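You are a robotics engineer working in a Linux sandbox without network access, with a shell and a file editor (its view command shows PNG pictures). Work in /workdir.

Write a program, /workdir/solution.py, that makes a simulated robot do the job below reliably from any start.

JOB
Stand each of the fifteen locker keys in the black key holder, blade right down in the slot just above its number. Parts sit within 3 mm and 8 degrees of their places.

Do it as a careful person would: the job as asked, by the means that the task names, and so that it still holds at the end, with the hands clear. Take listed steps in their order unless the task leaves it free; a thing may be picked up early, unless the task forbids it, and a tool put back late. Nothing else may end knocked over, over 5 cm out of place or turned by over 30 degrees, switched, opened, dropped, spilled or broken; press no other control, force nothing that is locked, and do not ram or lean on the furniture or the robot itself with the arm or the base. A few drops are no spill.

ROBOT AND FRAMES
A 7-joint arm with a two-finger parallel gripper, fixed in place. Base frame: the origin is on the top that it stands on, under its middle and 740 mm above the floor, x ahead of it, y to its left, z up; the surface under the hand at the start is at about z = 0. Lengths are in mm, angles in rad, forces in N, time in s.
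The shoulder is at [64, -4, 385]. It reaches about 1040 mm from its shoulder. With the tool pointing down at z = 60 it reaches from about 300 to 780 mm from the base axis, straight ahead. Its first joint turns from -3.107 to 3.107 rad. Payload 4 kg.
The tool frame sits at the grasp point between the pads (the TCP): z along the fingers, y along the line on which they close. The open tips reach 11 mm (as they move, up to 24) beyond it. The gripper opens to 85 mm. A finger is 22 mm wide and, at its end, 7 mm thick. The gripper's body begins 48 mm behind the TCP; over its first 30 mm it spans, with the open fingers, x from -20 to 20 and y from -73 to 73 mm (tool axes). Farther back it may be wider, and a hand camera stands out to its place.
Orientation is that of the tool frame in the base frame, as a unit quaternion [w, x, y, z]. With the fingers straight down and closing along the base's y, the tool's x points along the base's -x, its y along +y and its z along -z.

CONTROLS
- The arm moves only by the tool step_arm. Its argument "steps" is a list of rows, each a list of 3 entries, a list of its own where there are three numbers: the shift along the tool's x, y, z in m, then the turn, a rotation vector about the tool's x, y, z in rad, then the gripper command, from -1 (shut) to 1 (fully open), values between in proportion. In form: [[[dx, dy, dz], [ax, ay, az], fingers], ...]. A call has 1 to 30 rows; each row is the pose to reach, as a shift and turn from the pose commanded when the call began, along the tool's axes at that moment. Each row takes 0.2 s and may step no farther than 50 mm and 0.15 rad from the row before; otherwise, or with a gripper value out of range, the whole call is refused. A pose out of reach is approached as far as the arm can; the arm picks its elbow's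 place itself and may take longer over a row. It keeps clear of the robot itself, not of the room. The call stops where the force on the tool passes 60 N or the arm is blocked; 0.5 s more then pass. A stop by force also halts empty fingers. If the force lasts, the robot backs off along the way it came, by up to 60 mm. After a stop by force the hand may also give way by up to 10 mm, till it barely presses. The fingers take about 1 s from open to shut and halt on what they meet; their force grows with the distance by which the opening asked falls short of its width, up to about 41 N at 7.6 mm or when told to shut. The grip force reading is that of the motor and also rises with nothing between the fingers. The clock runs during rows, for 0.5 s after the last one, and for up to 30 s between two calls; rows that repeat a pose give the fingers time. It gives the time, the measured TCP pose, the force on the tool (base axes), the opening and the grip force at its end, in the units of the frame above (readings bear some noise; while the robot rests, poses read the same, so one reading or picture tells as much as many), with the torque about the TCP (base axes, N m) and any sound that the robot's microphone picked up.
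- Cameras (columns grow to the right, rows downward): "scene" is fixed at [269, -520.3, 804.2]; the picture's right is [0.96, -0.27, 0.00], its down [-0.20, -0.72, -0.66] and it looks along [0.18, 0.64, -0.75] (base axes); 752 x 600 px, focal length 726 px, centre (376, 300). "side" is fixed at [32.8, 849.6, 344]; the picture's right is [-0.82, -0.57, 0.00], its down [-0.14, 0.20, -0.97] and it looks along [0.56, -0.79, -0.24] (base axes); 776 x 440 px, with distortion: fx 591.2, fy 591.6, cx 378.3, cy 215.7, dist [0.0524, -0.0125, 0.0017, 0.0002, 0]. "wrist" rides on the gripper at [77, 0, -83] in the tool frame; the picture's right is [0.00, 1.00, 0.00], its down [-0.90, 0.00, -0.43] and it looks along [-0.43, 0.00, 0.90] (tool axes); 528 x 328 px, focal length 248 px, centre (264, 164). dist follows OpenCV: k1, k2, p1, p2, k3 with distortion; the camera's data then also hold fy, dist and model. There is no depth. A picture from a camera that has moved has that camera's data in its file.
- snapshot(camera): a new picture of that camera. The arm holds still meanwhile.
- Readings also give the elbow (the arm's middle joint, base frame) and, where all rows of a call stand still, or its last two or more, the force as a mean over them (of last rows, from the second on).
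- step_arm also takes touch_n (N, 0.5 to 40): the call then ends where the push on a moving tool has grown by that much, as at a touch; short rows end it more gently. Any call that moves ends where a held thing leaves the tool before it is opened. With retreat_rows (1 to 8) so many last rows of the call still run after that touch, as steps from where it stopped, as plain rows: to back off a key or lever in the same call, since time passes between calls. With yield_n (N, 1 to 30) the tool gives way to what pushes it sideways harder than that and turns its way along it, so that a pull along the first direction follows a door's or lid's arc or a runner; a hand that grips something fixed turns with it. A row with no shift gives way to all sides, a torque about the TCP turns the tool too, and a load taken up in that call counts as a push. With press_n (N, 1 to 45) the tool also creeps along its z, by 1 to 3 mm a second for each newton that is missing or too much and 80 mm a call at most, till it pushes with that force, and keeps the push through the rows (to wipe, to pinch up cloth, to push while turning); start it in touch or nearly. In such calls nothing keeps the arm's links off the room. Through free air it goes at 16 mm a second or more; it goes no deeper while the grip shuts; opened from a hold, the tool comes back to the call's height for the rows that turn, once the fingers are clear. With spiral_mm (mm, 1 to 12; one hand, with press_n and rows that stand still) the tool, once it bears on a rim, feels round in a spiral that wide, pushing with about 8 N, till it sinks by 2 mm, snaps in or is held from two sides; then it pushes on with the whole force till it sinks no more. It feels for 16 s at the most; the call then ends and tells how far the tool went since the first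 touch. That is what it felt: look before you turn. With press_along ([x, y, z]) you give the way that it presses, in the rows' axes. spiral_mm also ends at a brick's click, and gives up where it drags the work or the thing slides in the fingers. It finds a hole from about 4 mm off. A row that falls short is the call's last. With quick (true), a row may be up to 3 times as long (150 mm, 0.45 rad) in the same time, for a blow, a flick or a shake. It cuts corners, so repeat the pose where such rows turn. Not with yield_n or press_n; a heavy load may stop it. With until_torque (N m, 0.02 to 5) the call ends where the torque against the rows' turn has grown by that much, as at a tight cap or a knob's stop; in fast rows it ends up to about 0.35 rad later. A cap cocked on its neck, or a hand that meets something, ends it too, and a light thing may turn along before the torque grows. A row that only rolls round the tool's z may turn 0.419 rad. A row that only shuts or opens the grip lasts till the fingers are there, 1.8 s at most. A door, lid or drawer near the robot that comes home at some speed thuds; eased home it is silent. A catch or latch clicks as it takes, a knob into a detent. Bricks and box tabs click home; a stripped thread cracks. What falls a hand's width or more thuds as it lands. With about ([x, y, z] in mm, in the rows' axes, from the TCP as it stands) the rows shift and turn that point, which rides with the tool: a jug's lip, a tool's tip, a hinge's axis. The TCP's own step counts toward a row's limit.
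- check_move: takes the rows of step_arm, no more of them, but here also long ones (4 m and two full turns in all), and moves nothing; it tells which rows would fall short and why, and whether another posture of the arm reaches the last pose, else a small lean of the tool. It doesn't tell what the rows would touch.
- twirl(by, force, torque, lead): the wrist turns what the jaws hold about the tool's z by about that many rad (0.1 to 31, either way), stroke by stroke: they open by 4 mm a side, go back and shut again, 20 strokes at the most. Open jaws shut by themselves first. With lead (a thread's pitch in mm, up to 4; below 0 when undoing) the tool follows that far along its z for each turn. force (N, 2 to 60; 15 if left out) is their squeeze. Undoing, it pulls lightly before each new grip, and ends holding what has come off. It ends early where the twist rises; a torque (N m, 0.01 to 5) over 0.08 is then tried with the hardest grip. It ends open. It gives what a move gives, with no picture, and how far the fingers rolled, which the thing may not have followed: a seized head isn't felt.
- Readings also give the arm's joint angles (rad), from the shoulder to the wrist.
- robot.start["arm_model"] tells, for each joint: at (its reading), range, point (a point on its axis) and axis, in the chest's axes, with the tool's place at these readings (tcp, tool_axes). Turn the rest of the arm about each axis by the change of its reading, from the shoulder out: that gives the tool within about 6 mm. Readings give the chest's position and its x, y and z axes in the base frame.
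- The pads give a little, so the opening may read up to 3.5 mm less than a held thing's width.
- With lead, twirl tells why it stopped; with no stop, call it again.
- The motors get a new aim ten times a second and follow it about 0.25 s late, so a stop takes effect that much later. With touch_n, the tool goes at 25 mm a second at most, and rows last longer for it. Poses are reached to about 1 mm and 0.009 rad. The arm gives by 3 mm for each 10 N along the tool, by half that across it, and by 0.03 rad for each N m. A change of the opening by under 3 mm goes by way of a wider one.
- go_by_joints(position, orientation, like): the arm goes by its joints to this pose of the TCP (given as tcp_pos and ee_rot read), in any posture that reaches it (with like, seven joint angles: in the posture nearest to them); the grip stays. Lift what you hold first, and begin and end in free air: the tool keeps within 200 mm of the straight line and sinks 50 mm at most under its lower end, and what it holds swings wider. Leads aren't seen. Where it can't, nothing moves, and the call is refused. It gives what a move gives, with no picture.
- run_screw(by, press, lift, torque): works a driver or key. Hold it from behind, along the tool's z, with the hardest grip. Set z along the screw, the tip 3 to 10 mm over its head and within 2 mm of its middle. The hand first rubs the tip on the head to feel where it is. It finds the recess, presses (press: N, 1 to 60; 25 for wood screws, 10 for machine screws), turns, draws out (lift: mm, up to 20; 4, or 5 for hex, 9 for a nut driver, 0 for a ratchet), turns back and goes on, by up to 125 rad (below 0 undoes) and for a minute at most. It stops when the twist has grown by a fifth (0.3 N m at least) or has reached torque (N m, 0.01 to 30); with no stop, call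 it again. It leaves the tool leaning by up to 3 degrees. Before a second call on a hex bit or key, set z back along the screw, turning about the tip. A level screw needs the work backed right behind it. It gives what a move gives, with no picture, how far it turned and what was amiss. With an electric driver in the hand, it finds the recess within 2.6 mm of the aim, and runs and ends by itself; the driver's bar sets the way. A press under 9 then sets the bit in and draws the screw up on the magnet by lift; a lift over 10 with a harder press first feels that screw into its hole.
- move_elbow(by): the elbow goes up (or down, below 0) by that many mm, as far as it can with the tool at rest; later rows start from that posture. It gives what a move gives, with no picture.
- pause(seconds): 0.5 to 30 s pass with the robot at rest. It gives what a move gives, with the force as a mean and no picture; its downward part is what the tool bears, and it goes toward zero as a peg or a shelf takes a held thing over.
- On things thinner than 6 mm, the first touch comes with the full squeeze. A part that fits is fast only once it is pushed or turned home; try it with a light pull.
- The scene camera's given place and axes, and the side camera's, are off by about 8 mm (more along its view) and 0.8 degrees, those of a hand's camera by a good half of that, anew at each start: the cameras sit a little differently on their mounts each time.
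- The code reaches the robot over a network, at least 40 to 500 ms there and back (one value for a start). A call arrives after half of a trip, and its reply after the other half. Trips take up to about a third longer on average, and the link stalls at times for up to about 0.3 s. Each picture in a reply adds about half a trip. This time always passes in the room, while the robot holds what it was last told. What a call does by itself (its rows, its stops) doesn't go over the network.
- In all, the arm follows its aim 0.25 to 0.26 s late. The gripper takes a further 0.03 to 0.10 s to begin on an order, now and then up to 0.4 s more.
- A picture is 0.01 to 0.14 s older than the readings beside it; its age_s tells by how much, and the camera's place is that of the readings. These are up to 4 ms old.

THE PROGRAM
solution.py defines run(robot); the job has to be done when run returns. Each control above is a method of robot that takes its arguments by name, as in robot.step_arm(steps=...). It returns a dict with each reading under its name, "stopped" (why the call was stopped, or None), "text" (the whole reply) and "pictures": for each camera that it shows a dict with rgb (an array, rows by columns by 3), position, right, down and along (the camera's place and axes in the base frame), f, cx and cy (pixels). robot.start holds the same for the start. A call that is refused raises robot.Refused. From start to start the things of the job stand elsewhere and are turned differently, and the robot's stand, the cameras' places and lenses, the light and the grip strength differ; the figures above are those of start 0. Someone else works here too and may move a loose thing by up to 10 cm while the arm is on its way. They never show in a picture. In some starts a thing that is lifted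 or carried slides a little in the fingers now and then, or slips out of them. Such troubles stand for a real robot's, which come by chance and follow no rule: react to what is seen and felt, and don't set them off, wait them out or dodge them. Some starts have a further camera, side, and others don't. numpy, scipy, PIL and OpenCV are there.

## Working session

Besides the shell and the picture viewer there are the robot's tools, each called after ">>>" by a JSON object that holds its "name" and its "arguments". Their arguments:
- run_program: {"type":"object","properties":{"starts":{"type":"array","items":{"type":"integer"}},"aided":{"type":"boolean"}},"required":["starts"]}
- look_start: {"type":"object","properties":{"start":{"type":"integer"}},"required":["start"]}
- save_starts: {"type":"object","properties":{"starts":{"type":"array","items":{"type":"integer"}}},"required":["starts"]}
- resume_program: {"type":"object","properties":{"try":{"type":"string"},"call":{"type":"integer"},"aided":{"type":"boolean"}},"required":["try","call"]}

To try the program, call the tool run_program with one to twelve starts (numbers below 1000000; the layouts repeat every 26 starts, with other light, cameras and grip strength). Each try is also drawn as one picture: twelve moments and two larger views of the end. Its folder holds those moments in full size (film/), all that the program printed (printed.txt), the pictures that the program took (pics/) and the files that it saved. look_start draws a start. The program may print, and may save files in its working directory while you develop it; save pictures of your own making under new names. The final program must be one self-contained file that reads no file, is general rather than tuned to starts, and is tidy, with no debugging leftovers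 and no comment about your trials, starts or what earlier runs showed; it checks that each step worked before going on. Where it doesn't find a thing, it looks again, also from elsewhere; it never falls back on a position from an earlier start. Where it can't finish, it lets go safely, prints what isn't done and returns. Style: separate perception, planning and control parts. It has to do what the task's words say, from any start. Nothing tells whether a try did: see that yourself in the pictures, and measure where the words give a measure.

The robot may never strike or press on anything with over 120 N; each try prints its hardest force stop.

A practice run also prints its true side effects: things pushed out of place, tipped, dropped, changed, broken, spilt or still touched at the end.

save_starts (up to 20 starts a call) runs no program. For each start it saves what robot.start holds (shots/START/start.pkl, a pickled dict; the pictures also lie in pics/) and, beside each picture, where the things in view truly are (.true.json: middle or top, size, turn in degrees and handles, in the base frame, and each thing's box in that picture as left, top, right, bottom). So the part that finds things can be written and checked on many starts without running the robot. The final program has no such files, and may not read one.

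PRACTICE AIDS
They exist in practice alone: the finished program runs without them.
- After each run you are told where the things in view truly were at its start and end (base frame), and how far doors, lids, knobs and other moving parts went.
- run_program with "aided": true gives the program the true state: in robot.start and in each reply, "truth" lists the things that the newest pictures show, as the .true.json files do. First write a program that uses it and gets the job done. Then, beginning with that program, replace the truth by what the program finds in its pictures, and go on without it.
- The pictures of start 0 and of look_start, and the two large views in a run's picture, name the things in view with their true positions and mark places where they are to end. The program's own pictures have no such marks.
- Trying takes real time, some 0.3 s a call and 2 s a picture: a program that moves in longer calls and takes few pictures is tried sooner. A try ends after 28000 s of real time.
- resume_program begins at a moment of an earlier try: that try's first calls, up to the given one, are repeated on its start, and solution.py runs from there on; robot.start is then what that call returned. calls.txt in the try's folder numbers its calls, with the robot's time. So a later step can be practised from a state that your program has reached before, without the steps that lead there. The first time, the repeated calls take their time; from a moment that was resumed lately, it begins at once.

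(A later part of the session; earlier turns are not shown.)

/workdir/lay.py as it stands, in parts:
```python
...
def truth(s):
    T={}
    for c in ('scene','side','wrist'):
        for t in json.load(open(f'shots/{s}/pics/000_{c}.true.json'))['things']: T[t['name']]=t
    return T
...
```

```bash
cd /workdir; python3 -c "
import pickle
for s in range(26):
    d=pickle.load(open(f'shots/{s}/start.pkl','rb')); m=d['arm_model']; print(s,m['point'][:2],m['range'][0])
from lay import *
for t in truth(12).values(): print(t['name'],t['centre'],t['yaw'])
"
```

```text
0 [[60.0, 0.0, -128.3], [63.7, -3.9, 0.0]] [-3.05433, 3.05433]
1 [[60.0, 0.0, -128.3], [60.5, -5.4, 0.0]] [-3.05433, 3.05433]
2 [[60.0, 0.0, -128.3], [62.6, -4.7, 0.0]] [-3.05433, 3.05433]
3 [[60.0, 0.0, -128.3], [60.6, -5.3, 0.0]] [-3.05433, 3.05433]
4 [[60.0, 0.0, -128.3], [56.0, -3.6, 0.0]] [-3.05433, 3.05433]
5 [[60.0, 0.0, -128.3], [64.5, -2.9, 0.0]] [-3.05433, 3.05433]
6 [[60.0, 0.0, -128.3], [63.6, -4.0, 0.0]] [-3.05433, 3.05433]
7 [[60.0, 0.0, -128.3], [59.2, -5.3, 0.0]] [-3.05433, 3.05433]
8 [[60.0, 0.0, -128.3], [58.1, -5.0, 0.0]] [-3.05433, 3.05433]
9 [[60.0, 0.0, -128.3], [64.5, -3.0, 0.0]] [-3.05433, 3.05433]
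10 [[60.0, 0.0, -128.3], [65.4, -0.4, 0.0]] [-3.05433, 3.05433]
11 [[60.0, 0.0, -128.3], [64.0, -3.6, 0.0]] [-3.05433, 3.05433]
12 [[60.0, 0.0, -128.3], [62.6, -4.7, 0.0]] [-3.05433, 3.05433]
13 [[60.0, 0.0, -128.3], [63.3, -4.2, 0.0]] [-3.05433, 3.05433]
14 [[60.0, 0.0, -128.3], [59.6, -5.4, 0.0]] [-3.05433, 3.05433]
15 [[60.0, 0.0, -128.3], [64.1, -3.5, 0.0]] [-3.05433, 3.05433]
16 [[60.0, 0.0, -128.3], [56.0, -3.6, 0.0]] [-3.05433, 3.05433]
17 [[60.0, 0.0, -128.3], [61.7, -5.1, 0.0]] [-3.05433, 3.05433]
18 [[60.0, 0.0, -128.3], [54.6, 0.0, 0.0]] [-3.05433, 3.05433]
19 [[60.0, 0.0, -128.3], [57.5, -4.7, 0.0]] [-3.05433, 3.05433]
20 [[60.0, 0.0, -128.3], [65.0, -2.0, 0.0]] [-3.05433, 3.05433]
21 [[60.0, 0.0, -128.3], [56.6, -4.2, 0.0]] [-3.05433, 3.05433]
22 [[60.0, 0.0, -128.3], [59.7, -5.4, 0.0]] [-3.05433, 3.05433]
23 [[60.0, 0.0, -128.3], [64.5, -2.9, 0.0]] [-3.05433, 3.05433]
24 [[60.0, 0.0, -128.3], [64.0, -3.6, 0.0]] [-3.05433, 3.05433]
25 [[60.0, 0.0, -128.3], [57.6, -4.8, 0.0]] [-3.05433, 3.05433]
locker one key [177.0, -421.0, 6.0] -107.0
locker two key [160.0, 51.0, 6.0] -83.0
locker three key [153.0, -15.0, 6.0] -69.0
locker four key [140.0, -231.0, 6.0] 167.0
locker five key [273.0, -420.0, 6.0] -126.0
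locker six key [419.0, -414.0, 6.0] -88.0
locker seven key [459.0, 46.0, 6.0] -92.0
locker eight key [419.0, -486.0, 6.0] -117.0
locker nine key [510.0, -65.0, 6.0] -53.0
locker ten key [308.0, -492.0, 6.0] -95.0
locker eleven key [181.0, -337.0, 6.0] 21.0
locker twelve key [252.0, 48.0, 6.0] -109.0
locker thirteen key [221.0, -547.0, 6.0] -118.0
locker fourteen key [194.0, -134.0, 6.0] -179.0
locker fifteen key [355.0, -29.0, 6.0] -68.0
```

```bash
cd /workdir; cat > util.py <<'E'
import pickle,numpy as np,cv2,json
def load(s): return pickle.load(open(f'shots/{s}/start.pkl','rb'))
def proj(p,X):
    X=np.asarray(X,float)-p['position']; x=X@p['right'];y=X@p['down'];z=X@p['along']
    x=x/z;y=y/z
    if 'dist' in p:
        k1,k2,p1,p2,k3=p['dist'];r=x*x+y*y;g=1+k1*r+k2*r*r+k3*r**3
        x,y=x*g+2*p1*x*y+p2*(r+2*x*x),y*g+p1*(r+2*y*y)+2*p2*x*y
    u=np.stack([p['f']*x+p['cx'],p.get('fy',p['f'])*y+p['cy']],-1)
    u[z<=0]=-1e4
    return u
def rect(p,x0,x1,y0,y1,z,res):
    xs,ys=np.meshgrid(np.arange(x0,x1,res),np.arange(y1,y0,-res))
    u=proj(p,np.stack([xs,ys,xs*0+z],-1)).astype(np.float32)-.5
    return cv2.remap(p['rgb'],u[...,0],u[...,1],cv2.INTER_CUBIC)
def back(p,u,z):
    d=p['along']+(u[0]-p['cx'])/p['f']*p['right']+(u[1]-p['cy'])/p['f']*p['down']
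    return p['position']+d*(z-p['position'][2])/d[2]
def save(n,im): cv2.imwrite(f'/workdir/pics/{n}.png',im[...,::-1] if im.ndim==3 else im)
def grid(ims,n):
    h=max(i.shape[0] for i in ims);w=max(i.shape[1] for i in ims)
    o=np.zeros((h*((len(ims)+n-1)//n),w*n,3),np.uint8)
    for k,i in enumerate(ims): o[k//n*h:k//n*h+i.shape[0],k%n*w:k%n*w+i.shape[1]]=i if i.ndim==3 else i[...,None]
    return o
E
python3 -c "
from util import *
ims=[]
for s in (1,5,9,12,19,20):
    d=load(s); im=rect(d['pictures']['scene'],-400,1300,-900,1200,0,2.5)
    for x in range(-400,1300,200): cv2.line(im,(int((x+400)/2.5),0),(int((x+400)/2.5),1000),(0,255,0) if x==0 else (0,120,0),1)
    for y in range(-800,1300,200): cv2.line(im,(0,int((1200-y)/2.5)),(1000,int((1200-y)/2.5)),(0,255,0) if y==0 else (0,120,0),1)
    ims.append(im)
save('a',grid(ims,3))
"
```

```text
(no output)
```

View /workdir/pics/a.png

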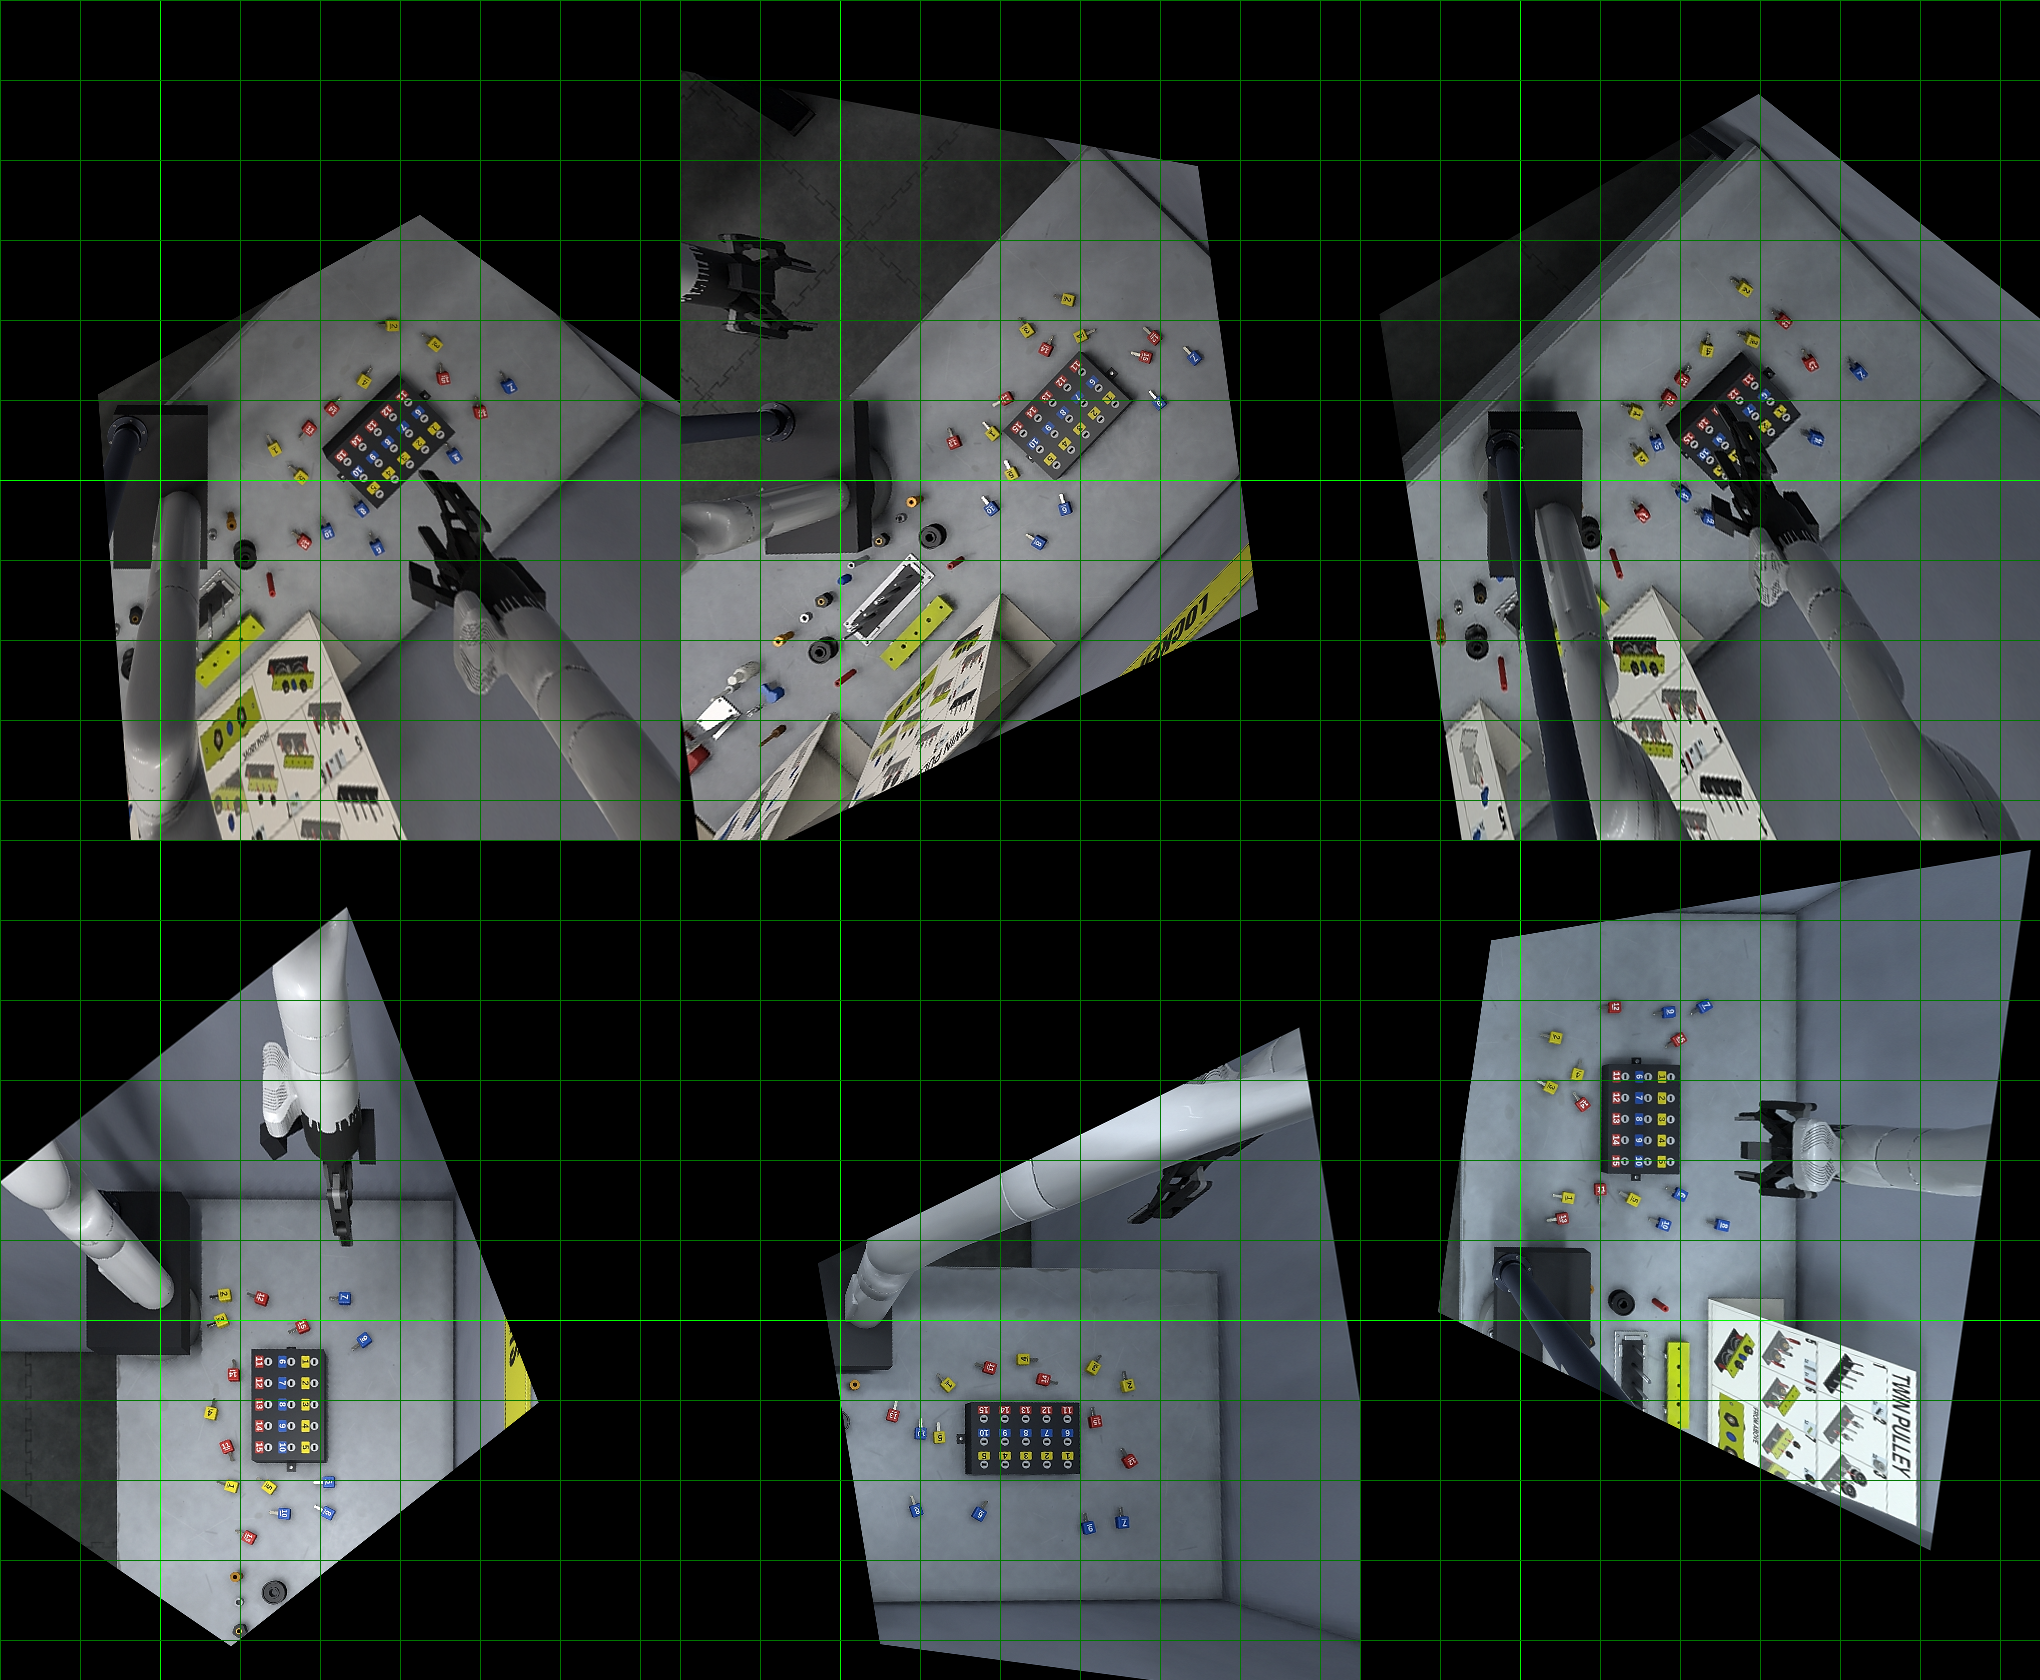

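```bash
cd /workdir; cat > kin.py <<'E'
import numpy as np
from scipy.spatial.transform import Rotation as Rot
def fk(m,q,chest=(0,0,384.85)):
    R=np.eye(3);t=np.zeros(3);pts=[]
    for a,p,d in zip(m['axis'],m['point'],np.array(q)-m['at']):
        a=np.array(a);a=a/np.linalg.norm(a);p=np.array(p)
        pts.append(R@p+t+chest)
        r=Rot.from_rotvec(a*d).as_matrix()
        t=R@(p-r@p)+t;R=R@r
    return R@m['tcp']+t+chest,R@np.array(m['tool_axes']).T,np.array(pts)
E
python3 -c "
from util import *; from kin import *
np.set_printoptions(precision=3,suppress=True)
m=load(0)['arm_model']
for s in range(0,26,3):
    d=load(s); p,R,pts=fk(m,d['joint angles']); print(p-d['tcp_pos'],R[:,2],pts[3]-d['elbow'])
print(fk(m,np.zeros(7)))
for j in range(7):
    q=np.zeros(7);q[j]=.1
    print(j,Rot.from_matrix(fk(m,q)[1]@fk(m,q*0)[1].T).as_rotvec())
p=load(0)['pictures']['scene']
for u in [(524,267),(466,370),(454,241),(389,337)]: print(back(p,u,28))
for s in range(26):
    d=load(s);w=d['pictures']['wrist'];q=d['ee_rot'];R=Rot.from_quat(q[1:]+q[:1]).as_matrix()
    print(s,R.T@(w['position']-d['tcp_pos']),R.T@w['along'],R.T@w['right'])
"
```

```text
[ 0.079 -0.115  0.271] [ 0.001 -0.    -1.   ] [ 0.364  0.024 -0.148]
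[-0.021  0.069  0.214] [ 0.001 -0.001 -1.   ] [-1.781 -1.044  2.08 ]
[-0.603  0.45   0.294] [-0.     0.001 -1.   ] [ 0.869  0.723 -0.181]
[-0.387  0.3    0.403] [-0.     0.001 -1.   ] [-1.117  1.701  0.896]
[ 0.156 -0.313  0.834] [ 0.002  0.001 -1.   ] [ 0.197 -0.806  1.243]
[-0.383  0.287 -0.581] [-0.001 -0.    -1.   ] [ 1.463 -3.825  1.663]
[ 0.711  0.277 -0.249] [ 0.001  0.    -1.   ] [-0.785 -1.685  0.219]
[-0.218 -0.533  0.011] [-0.001 -0.    -1.   ] [ 0.052 -1.501 -0.634]
[-0.415  0.142 -0.096] [-0.001  0.    -1.   ] [ 1.369  0.778 -0.469]
(array([  60.037,    1.423, 1429.484]), array([[-1., -0.,  0.],
       [ 0., -1.,  0.],
       [ 0.,  0.,  1.]]), array([[  60.   ,    0.   ,  256.55 ],
       [  59.971,   -5.376,  384.85 ],
       [  60.058,  -11.76 ,  595.282],
       [  59.99 ,   -5.354,  805.627],
       [  59.951,    1.045, 1014.068],
       [  59.964,    1.172, 1119.984],
       [  60.027,    1.397, 1287.484]]))
0 [-0.   0.   0.1]
1 [-0.   0.1  0. ]
2 [-0.  -0.  -0.1]
3 [0.  0.1 0. ]
4 [-0.  -0.  -0.1]
5 [ 0.   0.1 -0. ]
6 [-0.  -0.  -0.1]
[680.884 145.005  28.   ]
[532.773  -9.415  28.   ]
[599.147 225.193  28.   ]
[450.531  70.747  28.   ]
0 [ 76.5   0.  -82.9] [-0.431  0.001  0.902] [ 0.002  1.    -0.001]
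1 [ 76.7  -0.1 -83.1] [-0.43  -0.001  0.903] [-0.001  1.     0.001]
2 [ 77.2   0.4 -82.8] [-0.431  0.     0.902] [0.001 1.    0.001]
3 [ 77.    0.7 -83. ] [-0.431 -0.     0.902] [0.001 1.    0.001]
4 [ 76.934   0.246 -83.154] [-0.429  0.     0.903] [-0.001  1.    -0.001]
5 [ 74.7   0.3 -78.9] [-0.43   0.     0.903] [-0.     1.    -0.001]
6 [ 77.2  -0.2 -82.7] [-0.43   0.001  0.903] [-0.001  1.    -0.001]
7 [ 77.3  -0.2 -83. ] [-0.429  0.     0.903] [0. 1. 0.]
8 [ 76.6   0.5 -82.6] [-0.43   0.001  0.903] [ 0.     1.    -0.001]
9 [ 77.2  -0.3 -82.9] [-0.43   0.     0.903] [0.001 1.    0.   ]
10 [ 76.6   0.3 -82.9] [-0.429 -0.001  0.903] [0.001 1.    0.001]
11 [ 76.7   0.3 -82.8] [-0.43   0.002  0.903] [ 0.001  1.    -0.002]
12 [ 76.501  -0.447 -83.   ] [-0.429 -0.002  0.903] [-0.002  1.     0.001]
13 [ 76.5   0.2 -82.8] [-0.43  -0.001  0.903] [-0.001  1.     0.001]
14 [ 76.6   0.2 -83. ] [-0.43  -0.     0.903] [-0.001  1.    -0.   ]
15 [ 76.6   0.  -82.7] [-0.431  0.     0.902] [0.001 1.    0.   ]
16 [ 76.8   0.1 -83. ] [-0.431  0.001  0.902] [-0.001  1.    -0.001]
17 [ 77.2  -0.4 -82.8] [-0.429  0.     0.903] [-0.002  1.    -0.001]
18 [ 77.1   0.3 -82.9] [-0.429  0.     0.903] [ 0.  1. -0.]
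19 [ 76.7   0.5 -82.9] [-0.43  -0.001  0.903] [-0.     1.     0.001]
20 [ 76.699   0.353 -83.   ] [-0.431  0.001  0.902] [-0.001  1.    -0.001]
21 [ 76.5   0.3 -82.9] [-0.432  0.002  0.902] [ 0.     1.    -0.002]
22 [ 76.7   0.7 -82.8] [-0.43   0.002  0.903] [ 0.001  1.    -0.002]
23 [ 76.5  -0.3 -83.2] [-0.431  0.001  0.902] [-0.001  1.    -0.001]
24 [ 76.4   0.3 -82.7] [-0.43  -0.002  0.903] [-0.     1.     0.002]
25 [ 76.335   0.    -82.753] [-0.43  -0.001  0.903] [-0.001  1.     0.   ]
```

```bash
cd /workdir; cat > solution.py <<'E'
import numpy as np, pickle, time
from scipy.spatial.transform import Rotation as Rot
def quat(R):
    q=Rot.from_matrix(R).as_quat(); return [float(q[3]),*map(float,q[:3])]
def tool(h,tilt):
    # h: horizontal direction of camera side; tilt>0: fingers point toward h (camera on top)
    h=np.array([np.cos(h),np.sin(h),0]);t=np.radians(tilt);up=np.array([0,0,1.])
    z=h*np.sin(t)-up*np.cos(t);x=h*np.cos(t)+up*np.sin(t)
    return np.stack([x,np.cross(z,x),z],1)
def run(robot):
    log=[]
    def rec(n,r):
        print(n,'|',r['text'].replace('\n','; '),list(r.get('pictures',{})),type(r),type(r.get('pictures')));log.append((n,dict(r)));return r
    def go(p,R,n,cams=('wrist',)):
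        t=time.time()
        try: rec(n+' go',robot.go_by_joints(position=list(map(float,p)),orientation=quat(R)))
        except robot.Refused as e: print(n,'refused',e);return
        t1=time.time()
        for c in cams: rec(n,robot.snapshot(camera=c))
        print('real',t1-t,time.time()-t1)
    print([a for a in dir(robot) if not a.startswith('_')])
    C=np.array([566,108,28.]);h=-np.pi/4;b=np.array([np.cos(h),np.sin(h),0])
    t=time.time();rec('step',robot.step_arm(steps=[[[0,0,0],[0,0,0],1]]));print(time.time()-t)
    rec('check',robot.check_move(steps=[[[0,0,.1],[0,0,0],1],[[-.6,0,.1],[0,0,0],1]]))
    go(C+[0,0,200]-120*b,tool(h,25),'high',('wrist','scene'))
    go(C+[0,0,80]-60*b,tool(h,25),'mid')
    go(C+[0,0,30]-30*b,tool(h,25),'low')
    go(C+[0,0,50],tool(h,55),'place',('wrist','scene','side'))
    go(C+[0,0,30],tool(h,0),'low0')
    go(C+[0,0,45]-40*b,tool(h,-20),'low-20')
    a=np.radians(-153+90);K=np.array([464,-107,6.])
    go(K+[0,0,45],tool(a,0),'key6')
    go(K+[0,0,35]+20*np.array([np.cos(a),np.sin(a),0]),tool(a,-30),'key6 tilt',('wrist','scene'))
    S=np.array([32.8,849.6,344])+480*np.array([.5554,-.7948,-.2445])
    hs=np.arctan2(-.5728,-.8197)
    go(S-[0,0,120],tool(hs,0),'profile',('side',))
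    go(S-[0,0,120],tool(hs+np.pi/2,0),'front',('side',))
    for g in (0,-.15,-.34,-1):
        rec('grip',robot.step_arm(steps=[[[0,0,0],[0,0,0],g]]))
        rec(f'grip{g}',robot.snapshot(camera='side'));rec(f'grip{g}',robot.snapshot(camera='wrist'))
    pickle.dump(log,open('log.pkl','wb'))
E
```

```text
(no output)
```

>>> {"name": "run_program", "arguments": {"starts": [0], "aided": true}}

```text
start 0: the program ran to its end; ended at 46 s after 38 calls; force stops 0; side effects: none; picture: runs/004_start0/film.png
truly, at the start (base frame, mm): locker one key middle [335.0, 61.0, 6.0], turned -141.0 degrees; locker two key middle [554.0, 361.0, 6.0], turned -133.0 degrees; locker three key middle [663.0, 316.0, 6.0], turned -125.0 degrees; locker four key middle [502.0, 268.0, 6.0], turned 157.0 degrees; locker five key middle [408.0, -60.0, 6.0], turned -136.0 degrees; locker six key middle [464.0, -107.0, 6.0], turned -153.0 degrees; locker seven key middle [848.0, 214.0, 6.0], turned -159.0 degrees; locker eight key middle [452.0, -186.0, 6.0], turned -159.0 degrees; locker nine key middle [793.0, 79.0, 6.0], turned -108.0 degrees; locker ten key middle [355.0, -85.0, 6.0], turned -135.0 degrees; locker eleven key middle [379.0, 131.0, 6.0], turned -73.0 degrees; locker twelve key middle [810.0, 298.0, 6.0], turned -101.0 degrees; locker thirteen key middle [281.0, -50.0, 6.0], turned -141.0 degrees; locker fourteen key middle [425.0, 208.0, 6.0], turned 149.0 degrees; locker fifteen key middle [744.0, 221.0, 6.0], turned -133.0 degrees
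truly, at the end (base frame, mm): locker one key middle [335.0, 61.0, 6.0], turned -141.0 degrees; locker two key middle [554.0, 361.0, 6.0], turned -133.0 degrees; locker three key middle [663.0, 316.0, 6.0], turned -125.0 degrees; locker four key middle [502.0, 268.0, 6.0], turned 157.0 degrees; locker five key middle [408.0, -60.0, 6.0], turned -136.0 degrees; locker six key middle [464.0, -107.0, 6.0], turned -153.0 degrees; locker seven key middle [848.0, 214.0, 6.0], turned -159.0 degrees; locker eight key middle [452.0, -186.0, 6.0], turned -159.0 degrees; locker nine key middle [793.0, 79.0, 6.0], turned -108.0 degrees; locker ten key middle [355.0, -85.0, 6.0], turned -135.0 degrees; locker eleven key middle [379.0, 131.0, 6.0], turned -73.0 degrees; locker twelve key middle [810.0, 298.0, 6.0], turned -101.0 degrees; locker thirteen key middle [281.0, -50.0, 6.0], turned -141.0 degrees; locker fourteen key middle [425.0, 208.0, 6.0], turned 149.0 degrees; locker fifteen key middle [744.0, 221.0, 6.0], turned -133.0 degrees
06.7]; ee_rot: [0.002, 0.887, -0.462, 0.0]; ft_force: [0.0, -0.1, 0.6]; mean force: [-0.17, -0.07, -0.04]; torque: [-0.05, 0.03, -0.02]; gripper_width: 42.6; grasp_force: 0.1; joint angles: [1.421, 0.929, 0.557, 1.578, -0.618, 0.82, -1.571]; elbow: [119.1, 335.6, 632.3]; joints allow a turn about the tool's z of: [1.745, -5.934]; chest position: [-0.1, -0.1, 384.9]; chest axes: [[1.0, 0.0, 0.0], [0.0, 1.0, 0.0], [0.0, 0.0, 1.0]]; stops so far: 1 [] <class 'dict'> <class 'dict'>
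grip0 | taken ['side'] <class 'dict'> <class 'dict'>
grip0 | taken ['wrist'] <class 'dict'> <class 'dict'>
grip | time: 42.9; tcp_pos: [299.2, 468.1, 106.7]; ee_rot: [0.002, 0.887, -0.462, 0.0]; ft_force: [-0.1, 0.2, -0.6]; mean force: [0.04, 0.1, 0.12]; torque: [0.02, -0.01, 0.02]; gripper_width: 37.0; grasp_force: 0.1; joint angles: [1.421, 0.929, 0.557, 1.578, -0.618, 0.82, -1.571]; elbow: [119.1, 335.6, 632.3]; joints allow a turn about the tool's z of: [1.745, -5.934]; chest position: [-0.1, -0.1, 384.9]; chest axes: [[1.0, 0.0, 0.0], [0.0, 1.0, 0.0], [0.0, 0.0, 1.0]]; stops so far: 1 [] <class 'dict'> <class 'dict'>
grip-0.15 | taken ['side'] <class 'dict'> <class 'dict'>
grip-0.15 | taken ['wrist'] <class 'dict'> <class 'dict'>
grip | time: 44.2; tcp_pos: [299.2, 468.1, 106.7]; ee_rot: [0.002, 0.887, -0.462, 0.0]; ft_force: [0.2, 0.1, 0.9]; mean force: [-0.14, -0.12, 0.28]; torque: [0.0, 0.03, -0.04]; gripper_width: 27.7; grasp_force: 0.1; joint angles: [1.421, 0.929, 0.557, 1.578, -0.618, 0.82, -1.571]; elbow: [119.1, 335.6, 632.3]; joints allow a turn about the tool's z of: [1.745, -5.934]; chest position: [-0.1, -0.1, 384.9]; chest axes: [[1.0, 0.0, 0.0], [0.0, 1.0, 0.0], [0.0, 0.0, 1.0]]; stops so far: 1 [] <class 'dict'> <class 'dict'>
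grip-0.34 | taken ['side'] <class 'dict'> <class 'dict'>
grip-0.34 | taken ['wrist'] <class 'dict'> <class 'dict'>
grip | time: 45.8; tcp_pos: [299.2, 468.1, 106.7]; ee_rot: [0.002, 0.887, -0.462, 0.0]; ft_force: [0.1, -0.2, -0.8]; mean force: [-0.03, 0.03, -0.13]; torque: [0.02, -0.01, 0.0]; gripper_width: 0.1; grasp_force: 33.3; joint angles: [1.421, 0.929, 0.557, 1.578, -0.618, 0.82, -1.571]; elbow: [119.1, 335.6, 632.3]; joints allow a turn about the tool's z of: [1.745, -5.934]; chest position: [-0.1, -0.1, 384.9]; chest axes: [[1.0, 0.0, 0.0], [0.0, 1.0, 0.0], [0.0, 0.0, 1.0]]; stops so far: 1 [] <class 'dict'> <class 'dict'>
grip-1 | taken ['side'] <class 'dict'> <class 'dict'>
grip-1 | taken ['wrist'] <class 'dict'> <class 'dict'>
```

```bash
cd /workdir; ls runs/004_start0 runs/004_start0/pics; cut -c1-520 runs/004_start0/printed.txt | head -48; head -20 runs/004_start0/calls.txt; python3 -c "
from util import *
L=pickle.load(open('runs/004_start0/log.pkl','rb'))
ims=[]
for n,r in L:
    if 'wrist' in r['pictures']:
        print(n,list(r)); ims.append(cv2.resize(r['pictures']['wrist']['rgb'],None,fx=1.5,fy=1.5,interpolation=cv2.INTER_CUBIC))
save('a',grid(ims,3))
"
```

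```text
runs/004_start0:
calls.txt
film
film.png
log.pkl
pics
printed.txt
solution.py

runs/004_start0/pics:
000_scene.json
000_scene.png
000_side.json
000_side.png
000_wrist.json
000_wrist.png
005_wrist.json
005_wrist.png
006_scene.json
006_scene.png
008_wrist.json
008_wrist.png
010_wrist.json
010_wrist.png
013_wrist.json
013_wrist.png
014_scene.json
014_scene.png
015_side.json
015_side.png
017_wrist.json
017_wrist.png
020_wrist.json
020_wrist.png
022_wrist.json
022_wrist.png
025_wrist.json
025_wrist.png
026_scene.json
026_scene.png
028_side.json
028_side.png
031_side.json
031_side.png
033_side.json
033_side.png
034_wrist.json
034_wrist.png
036_side.json
036_side.png
037_wrist.json
037_wrist.png
039_side.json
039_side.png
040_wrist.json
040_wrist.png
043_side.json
043_side.png
044_wrist.json
044_wrist.png
['Refused', 'start']
step | time: 0.8; tcp_pos: [373.5, 366.0, 262.2]; ee_rot: [0.0, 0.0, 1.0, 0.0]; ft_force: [0.3, 0.5, -0.5]; mean force: [0.09, 0.23, -0.09]; torque: [-0.02, -0.01, 0.02]; gripper_width: 85.4; grasp_force: 0.0; joint angles: [0.764, 0.555, -0.147, 1.6, 0.093, 0.993, 2.201]; elbow: [222.9, 148.9, 743.1]; joints allow a turn about the tool's z of: [6.283, -1.745]; chest position: [-0.1, -0.1, 384.9]; chest axes: [[1.0, 0.0, 0.0], [0.0, 1.0, 0.0], [0.0, 0.0, 1.0]] [] <class 'dict'> <class 'dict'>
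0.3565390110015869
check | would fall short: row 2 (row 2: joint 4 at its end (1 is at the shoulder); short by 281.0 mm and 0.0 rad; no clear posture reaches the last pose from here) [] <class 'dict'> <class 'dict'>
high go | time: 11.4; tcp_pos: [481.0, 193.3, 228.1]; ee_rot: [0.082, 0.902, -0.373, 0.199]; ft_force: [0.1, 0.2, -0.6]; torque: [-0.01, 0.02, 0.01]; gripper_width: 85.4; grasp_force: 0.0; joint angles: [1.319, 0.719, 0.941, 1.868, -0.22, 0.695, -1.171]; elbow: [137.8, 269.4, 697.9]; chest position: [-0.1, -0.1, 384.9]; chest axes: [[1.0, 0.0, 0.0], [0.0, 1.0, 0.0], [0.0, 0.0, 1.0]] [] <class 'dict'> <class 'dict'>
high | taken ['wrist'] <class 'dict'> <class 'dict'>
high | taken ['scene'] <class 'dict'> <class 'dict'>
real 4.46024227142334 1.365616798400879
mid go | time: 13.5; tcp_pos: [523.5, 150.6, 108.0]; ee_rot: [0.084, 0.902, -0.374, 0.2]; ft_force: [1.7, 0.7, 0.4]; torque: [0.01, 0.0, -0.01]; gripper_width: 85.4; grasp_force: 0.2; joint angles: [1.025, 0.923, 0.686, 1.89, -0.272, 0.375, -1.126]; elbow: [240.7, 285.9, 634.6]; chest position: [-0.1, -0.1, 384.9]; chest axes: [[1.0, 0.0, 0.0], [0.0, 1.0, 0.0], [0.0, 0.0, 1.0]] [] <class 'dict'> <class 'dict'>
mid | taken ['wrist'] <class 'dict'> <class 'dict'>
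real 0.7621641159057617 0.4593071937561035
low go | time: 14.8; tcp_pos: [545.0, 129.3, 57.4]; ee_rot: [0.085, 0.902, -0.373, 0.2]; ft_force: [0.1, -0.4, 1.2]; torque: [0.01, -0.01, 0.0]; gripper_width: 85.4; grasp_force: 0.0; joint angles: [0.908, 1.028, 0.606, 1.854, -0.298, 0.272, -1.089]; elbow: [286.9, 282.7, 597.9]; chest position: [-0.1, -0.1, 384.9]; chest axes: [[1.0, 0.0, 0.0], [0.0, 1.0, 0.0], [0.0, 0.0, 1.0]] [] <class 'dict'> <class 'dict'>
low | taken ['wrist'] <class 'dict'> <class 'dict'>
real 0.6365869045257568 0.38156914710998535
place go | time: 16.9; tcp_pos: [566.0, 108.5, 77.9]; ee_rot: [0.178, 0.82, -0.339, 0.424]; ft_force: [-0.4, 0.5, -0.2]; torque: [-0.01, 0.03, 0.02]; gripper_width: 85.4; grasp_force: 0.0; joint angles: [1.363, 1.449, 1.016, 1.861, -0.309, 0.265, -1.473]; elbow: [154.8, 409.5, 430.0]; chest position: [-0.1, -0.1, 384.9]; chest axes: [[1.0, 0.0, 0.0], [0.0, 1.0, 0.0], [0.0, 0.0, 1.0]] [] <class 'dict'> <class 'dict'>
place | taken ['wrist'] <class 'dict'> <class 'dict'>
place | taken ['scene'] <class 'dict'> <class 'dict'>
place | taken ['side'] <class 'dict'> <class 'dict'>
real 0.8075201511383057 2.2490599155426025
low0 go | time: 21.7; tcp_pos: [565.8, 108.2, 57.9]; ee_rot: [0.0, 0.923, -0.384, 0.001]; ft_force: [0.0, 0.6, 0.2]; torque: [-0.03, 0.01, 0.0]; gripper_width: 85.4; grasp_force: 0.0; joint angles: [0.621, 1.059, 0.707, 1.623, -0.895, 0.81, -0.305]; elbow: [362.6, 209.7, 588.7]; chest position: [-0.1, -0.1, 384.9]; chest axes: [[1.0, 0.0, 0.0], [0.0, 1.0, 0.0], [0.0, 0.0, 1.0]] [] <class 'dict'> <class 'dict'>
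low0 | taken ['wrist'] <class 'dict'> <class 'dict'>
real 1.676360845565796 0.4905083179473877
low-20 go | time: 23.6; tcp_pos: [538.0, 136.1, 73.1]; ee_rot: [-0.067, 0.91, -0.377, -0.16]; ft_force: [0.5, 0.9, -0.2]; torque: [-0.02, 0.03, 0.0]; gripper_width: 85.4; grasp_force: 0.0; joint angles: [0.349, 1.045, 0.435, 1.456, -0.737, 1.082, -0.374]; elbow: [408.8, 120.2, 593.5]; chest position: [-0.1, -0.1, 384.9]; chest axes: [[1.0, 0.0, 0.0], [0.0, 1.0, 0.0], [0.0, 0.0, 1.0]] [] <class 'dict'> <class 'dict'>
low-20 | taken ['wrist'] <class 'dict'> <class 'dict'>
real 0.8946077823638916 0.929274320602417
key6 go | time: 26.2; tcp_pos: [463.3, -106.9, 51.1]; ee_rot: [-0.001, 0.853, -0.522, -0.002]; ft_force: [-0.1, 0.0, -0.4]; torque: [0.0, 0.01, -0.02]; gripper_width: 85.4; grasp_force: 0.0; joint angles: [0.099, 0.922, 0.531, 1.976, -0.955, 0.52, 0.031]; elbow: [395.5, 27.8, 638.9]; chest position: [-0.1, -0.1, 384.9]; chest axes: [[1.0, 0.0, 0.0], [0.0, 1.0, 0.0], [0.0, 0.0, 1.0]] [] <class 'dict'> <class 'dict'>
key6 | taken ['wrist'] <class 'dict'> <class 'dict'>
real 0.9425735473632812 0.46439361572265625
key6 tilt go | time: 28.7; tcp_pos: [472.6, -125.0, 41.6]; ee_rot: [-0.134, 0.824, -0.504, -0.221]; ft_force: [1.1, -0.4, -0.4]; torque: [0.01, 0.01, -0.02]; gripper_width: 85.4; grasp_force: 0.0; joint angles: [-0.457, 1.11, 0.073, 1.449, -0.398, 1.073, -0.316]; elbow: [397.2, -171.8, 570.4]; chest position: [-0.1, -0.1, 384.9]; chest axes: [[1.0, -0.0001, 0.0], [0.0001, 1.0, 0.0], [0.0, 0.0, 1.0]] [] <class 'dict'> <class 'dict'>
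key6 tilt | taken ['wrist'] <class 'dict'> <class 'dict'>
key6 tilt | taken ['scene'] <class 'dict'> <class 'dict'>
real 1.1197144985198975 1.3277015686035156
profile go | time: 32.9; tcp_pos: [453.4, 2.8, 46.7]; ee_rot: [-0.038, 0.883, 0.405, -0.234]; ft_force: [0.2, -1.6, -0.5]; torque: [0.07, 0.07, -0.04]; gripper_width: 85.4; grasp_force: 0.0; joint angles: [-0.042, 1.079, -0.199, 1.522, 0.295, 1.051, 0.553]; elbow: [430.3, -22.6, 587.2]; chest position: [-0.1, 0.1, 384.9]; chest axes: [[1.0, 0.0003, 0.0], [-0.0003, 1.0, 0.0], [0.0, 0.0, 1.0]]; stops so far: 1; stopped: the arm was blocked (hand on something outside); the commanded pose is now the measured one [] <cl
profile | taken ['side'] <class 'dict'> <class 'dict'>
real 2.109968662261963 0.8510668277740479
front go | time: 40.0; tcp_pos: [299.0, 468.0, 106.6]; ee_rot: [0.002, 0.887, -0.462, 0.0]; ft_force: [-0.1, 0.3, 0.4]; torque: [0.0, 0.0, -0.04]; gripper_width: 85.4; grasp_force: 0.1; joint angles: [1.421, 0.929, 0.557, 1.578, -0.618, 0.82, -1.571]; elbow: [119.1, 335.6, 632.3]; chest position: [-0.1, -0.1, 384.9]; chest axes: [[1.0, 0.0, 0.0], [0.0, 1.0, 0.0], [0.0, 0.0, 1.0]]; stops so far: 1 [] <class 'dict'> <class 'dict'>
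front | taken ['side'] <class 'dict'> <class 'dict'>
real 3.373103618621826 0.9391086101531982
grip | time: 41.5; tcp_pos: [299.2, 468.1, 106.7]; ee_rot: [0.002, 0.887, -0.462, 0.0]; ft_force: [0.0, -0.1, 0.6]; mean force: [-0.17, -0.07, -0.04]; torque: [-0.05, 0.03, -0.02]; gripper_width: 42.6; grasp_force: 0.1; joint angles: [1.421, 0.929, 0.557, 1.578, -0.618, 0.82, -1.571]; elbow: [119.1, 335.6, 632.3]; joints allow a turn about the tool's z of: [1.745, -5.934]; chest position: [-0.1, -0.1, 384.9]; chest axes: [[1.0, 0.0, 0.0], [0.0, 1.0, 0.0], [0.0, 0.0, 1.0]]; stops so far: 1 [] <class 'dict'> <class '
grip0 | taken ['side'] <class 'dict'> <class 'dict'>
grip0 | taken ['wrist'] <class 'dict'> <class 'dict'>
grip | time: 42.9; tcp_pos: [299.2, 468.1, 106.7]; ee_rot: [0.002, 0.887, -0.462, 0.0]; ft_force: [-0.1, 0.2, -0.6]; mean force: [0.04, 0.1, 0.12]; torque: [0.02, -0.01, 0.02]; gripper_width: 37.0; grasp_force: 0.1; joint angles: [1.421, 0.929, 0.557, 1.578, -0.618, 0.82, -1.571]; elbow: [119.1, 335.6, 632.3]; joints allow a turn about the tool's z of: [1.745, -5.934]; chest position: [-0.1, -0.1, 384.9]; chest axes: [[1.0, 0.0, 0.0], [0.0, 1.0, 0.0], [0.0, 0.0, 1.0]]; stops so far: 1 [] <class 'dict'> <class 'dict
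grip-0.15 | taken ['side'] <class 'dict'> <class 'dict'>
grip-0.15 | taken ['wrist'] <class 'dict'> <class 'dict'>
grip | time: 44.2; tcp_pos: [299.2, 468.1, 106.7]; ee_rot: [0.002, 0.887, -0.462, 0.0]; ft_force: [0.2, 0.1, 0.9]; mean force: [-0.14, -0.12, 0.28]; torque: [0.0, 0.03, -0.04]; gripper_width: 27.7; grasp_force: 0.1; joint angles: [1.421, 0.929, 0.557, 1.578, -0.618, 0.82, -1.571]; elbow: [119.1, 335.6, 632.3]; joints allow a turn about the tool's z of: [1.745, -5.934]; chest position: [-0.1, -0.1, 384.9]; chest axes: [[1.0, 0.0, 0.0], [0.0, 1.0, 0.0], [0.0, 0.0, 1.0]]; stops so far: 1 [] <class 'dict'> <class 'dict
grip-0.34 | taken ['side'] <class 'dict'> <class 'dict'>
grip-0.34 | taken ['wrist'] <class 'dict'> <class 'dict'>
grip | time: 45.8; tcp_pos: [299.2, 468.1, 106.7]; ee_rot: [0.002, 0.887, -0.462, 0.0]; ft_force: [0.1, -0.2, -0.8]; mean force: [-0.03, 0.03, -0.13]; torque: [0.02, -0.01, 0.0]; gripper_width: 0.1; grasp_force: 33.3; joint angles: [1.421, 0.929, 0.557, 1.578, -0.618, 0.82, -1.571]; elbow: [119.1, 335.6, 632.3]; joints allow a turn about the tool's z of: [1.745, -5.934]; chest position: [-0.1, -0.1, 384.9]; chest axes: [[1.0, 0.0, 0.0], [0.0, 1.0, 0.0], [0.0, 0.0, 1.0]]; stops so far: 1 [] <class 'dict'> <class 'di
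1 0.8 s step_arm
2 0.9 s check_move
3 11.4 s go_by_joints
4 11.5 s snapshot
5 11.7 s snapshot
6 13.5 s go_by_joints
7 13.6 s snapshot
8 14.8 s go_by_joints
9 14.9 s snapshot
10 16.9 s go_by_joints
11 17.0 s snapshot
12 17.2 s snapshot
13 17.4 s snapshot
14 21.7 s go_by_joints
15 21.8 s snapshot
16 23.6 s go_by_joints
17 23.7 s snapshot
18 26.2 s go_by_joints
19 26.3 s snapshot
20 28.7 s go_by_joints
high ['stopped', 'text', 'taken', 'truth', 'pictures']
mid ['stopped', 'text', 'taken', 'truth', 'pictures']
low ['stopped', 'text', 'taken', 'truth', 'pictures']
place ['stopped', 'text', 'taken', 'truth', 'pictures']
low0 ['stopped', 'text', 'taken', 'truth', 'pictures']
low-20 ['stopped', 'text', 'taken', 'truth', 'pictures']
key6 ['stopped', 'text', 'taken', 'truth', 'pictures']
key6 tilt ['stopped', 'text', 'taken', 'truth', 'pictures']
grip0 ['stopped', 'text', 'taken', 'truth', 'pictures']
grip-0.15 ['stopped', 'text', 'taken', 'truth', 'pictures']
grip-0.34 ['stopped', 'text', 'taken', 'truth', 'pictures']
grip-1 ['stopped', 'text', 'taken', 'truth', 'pictures']
```

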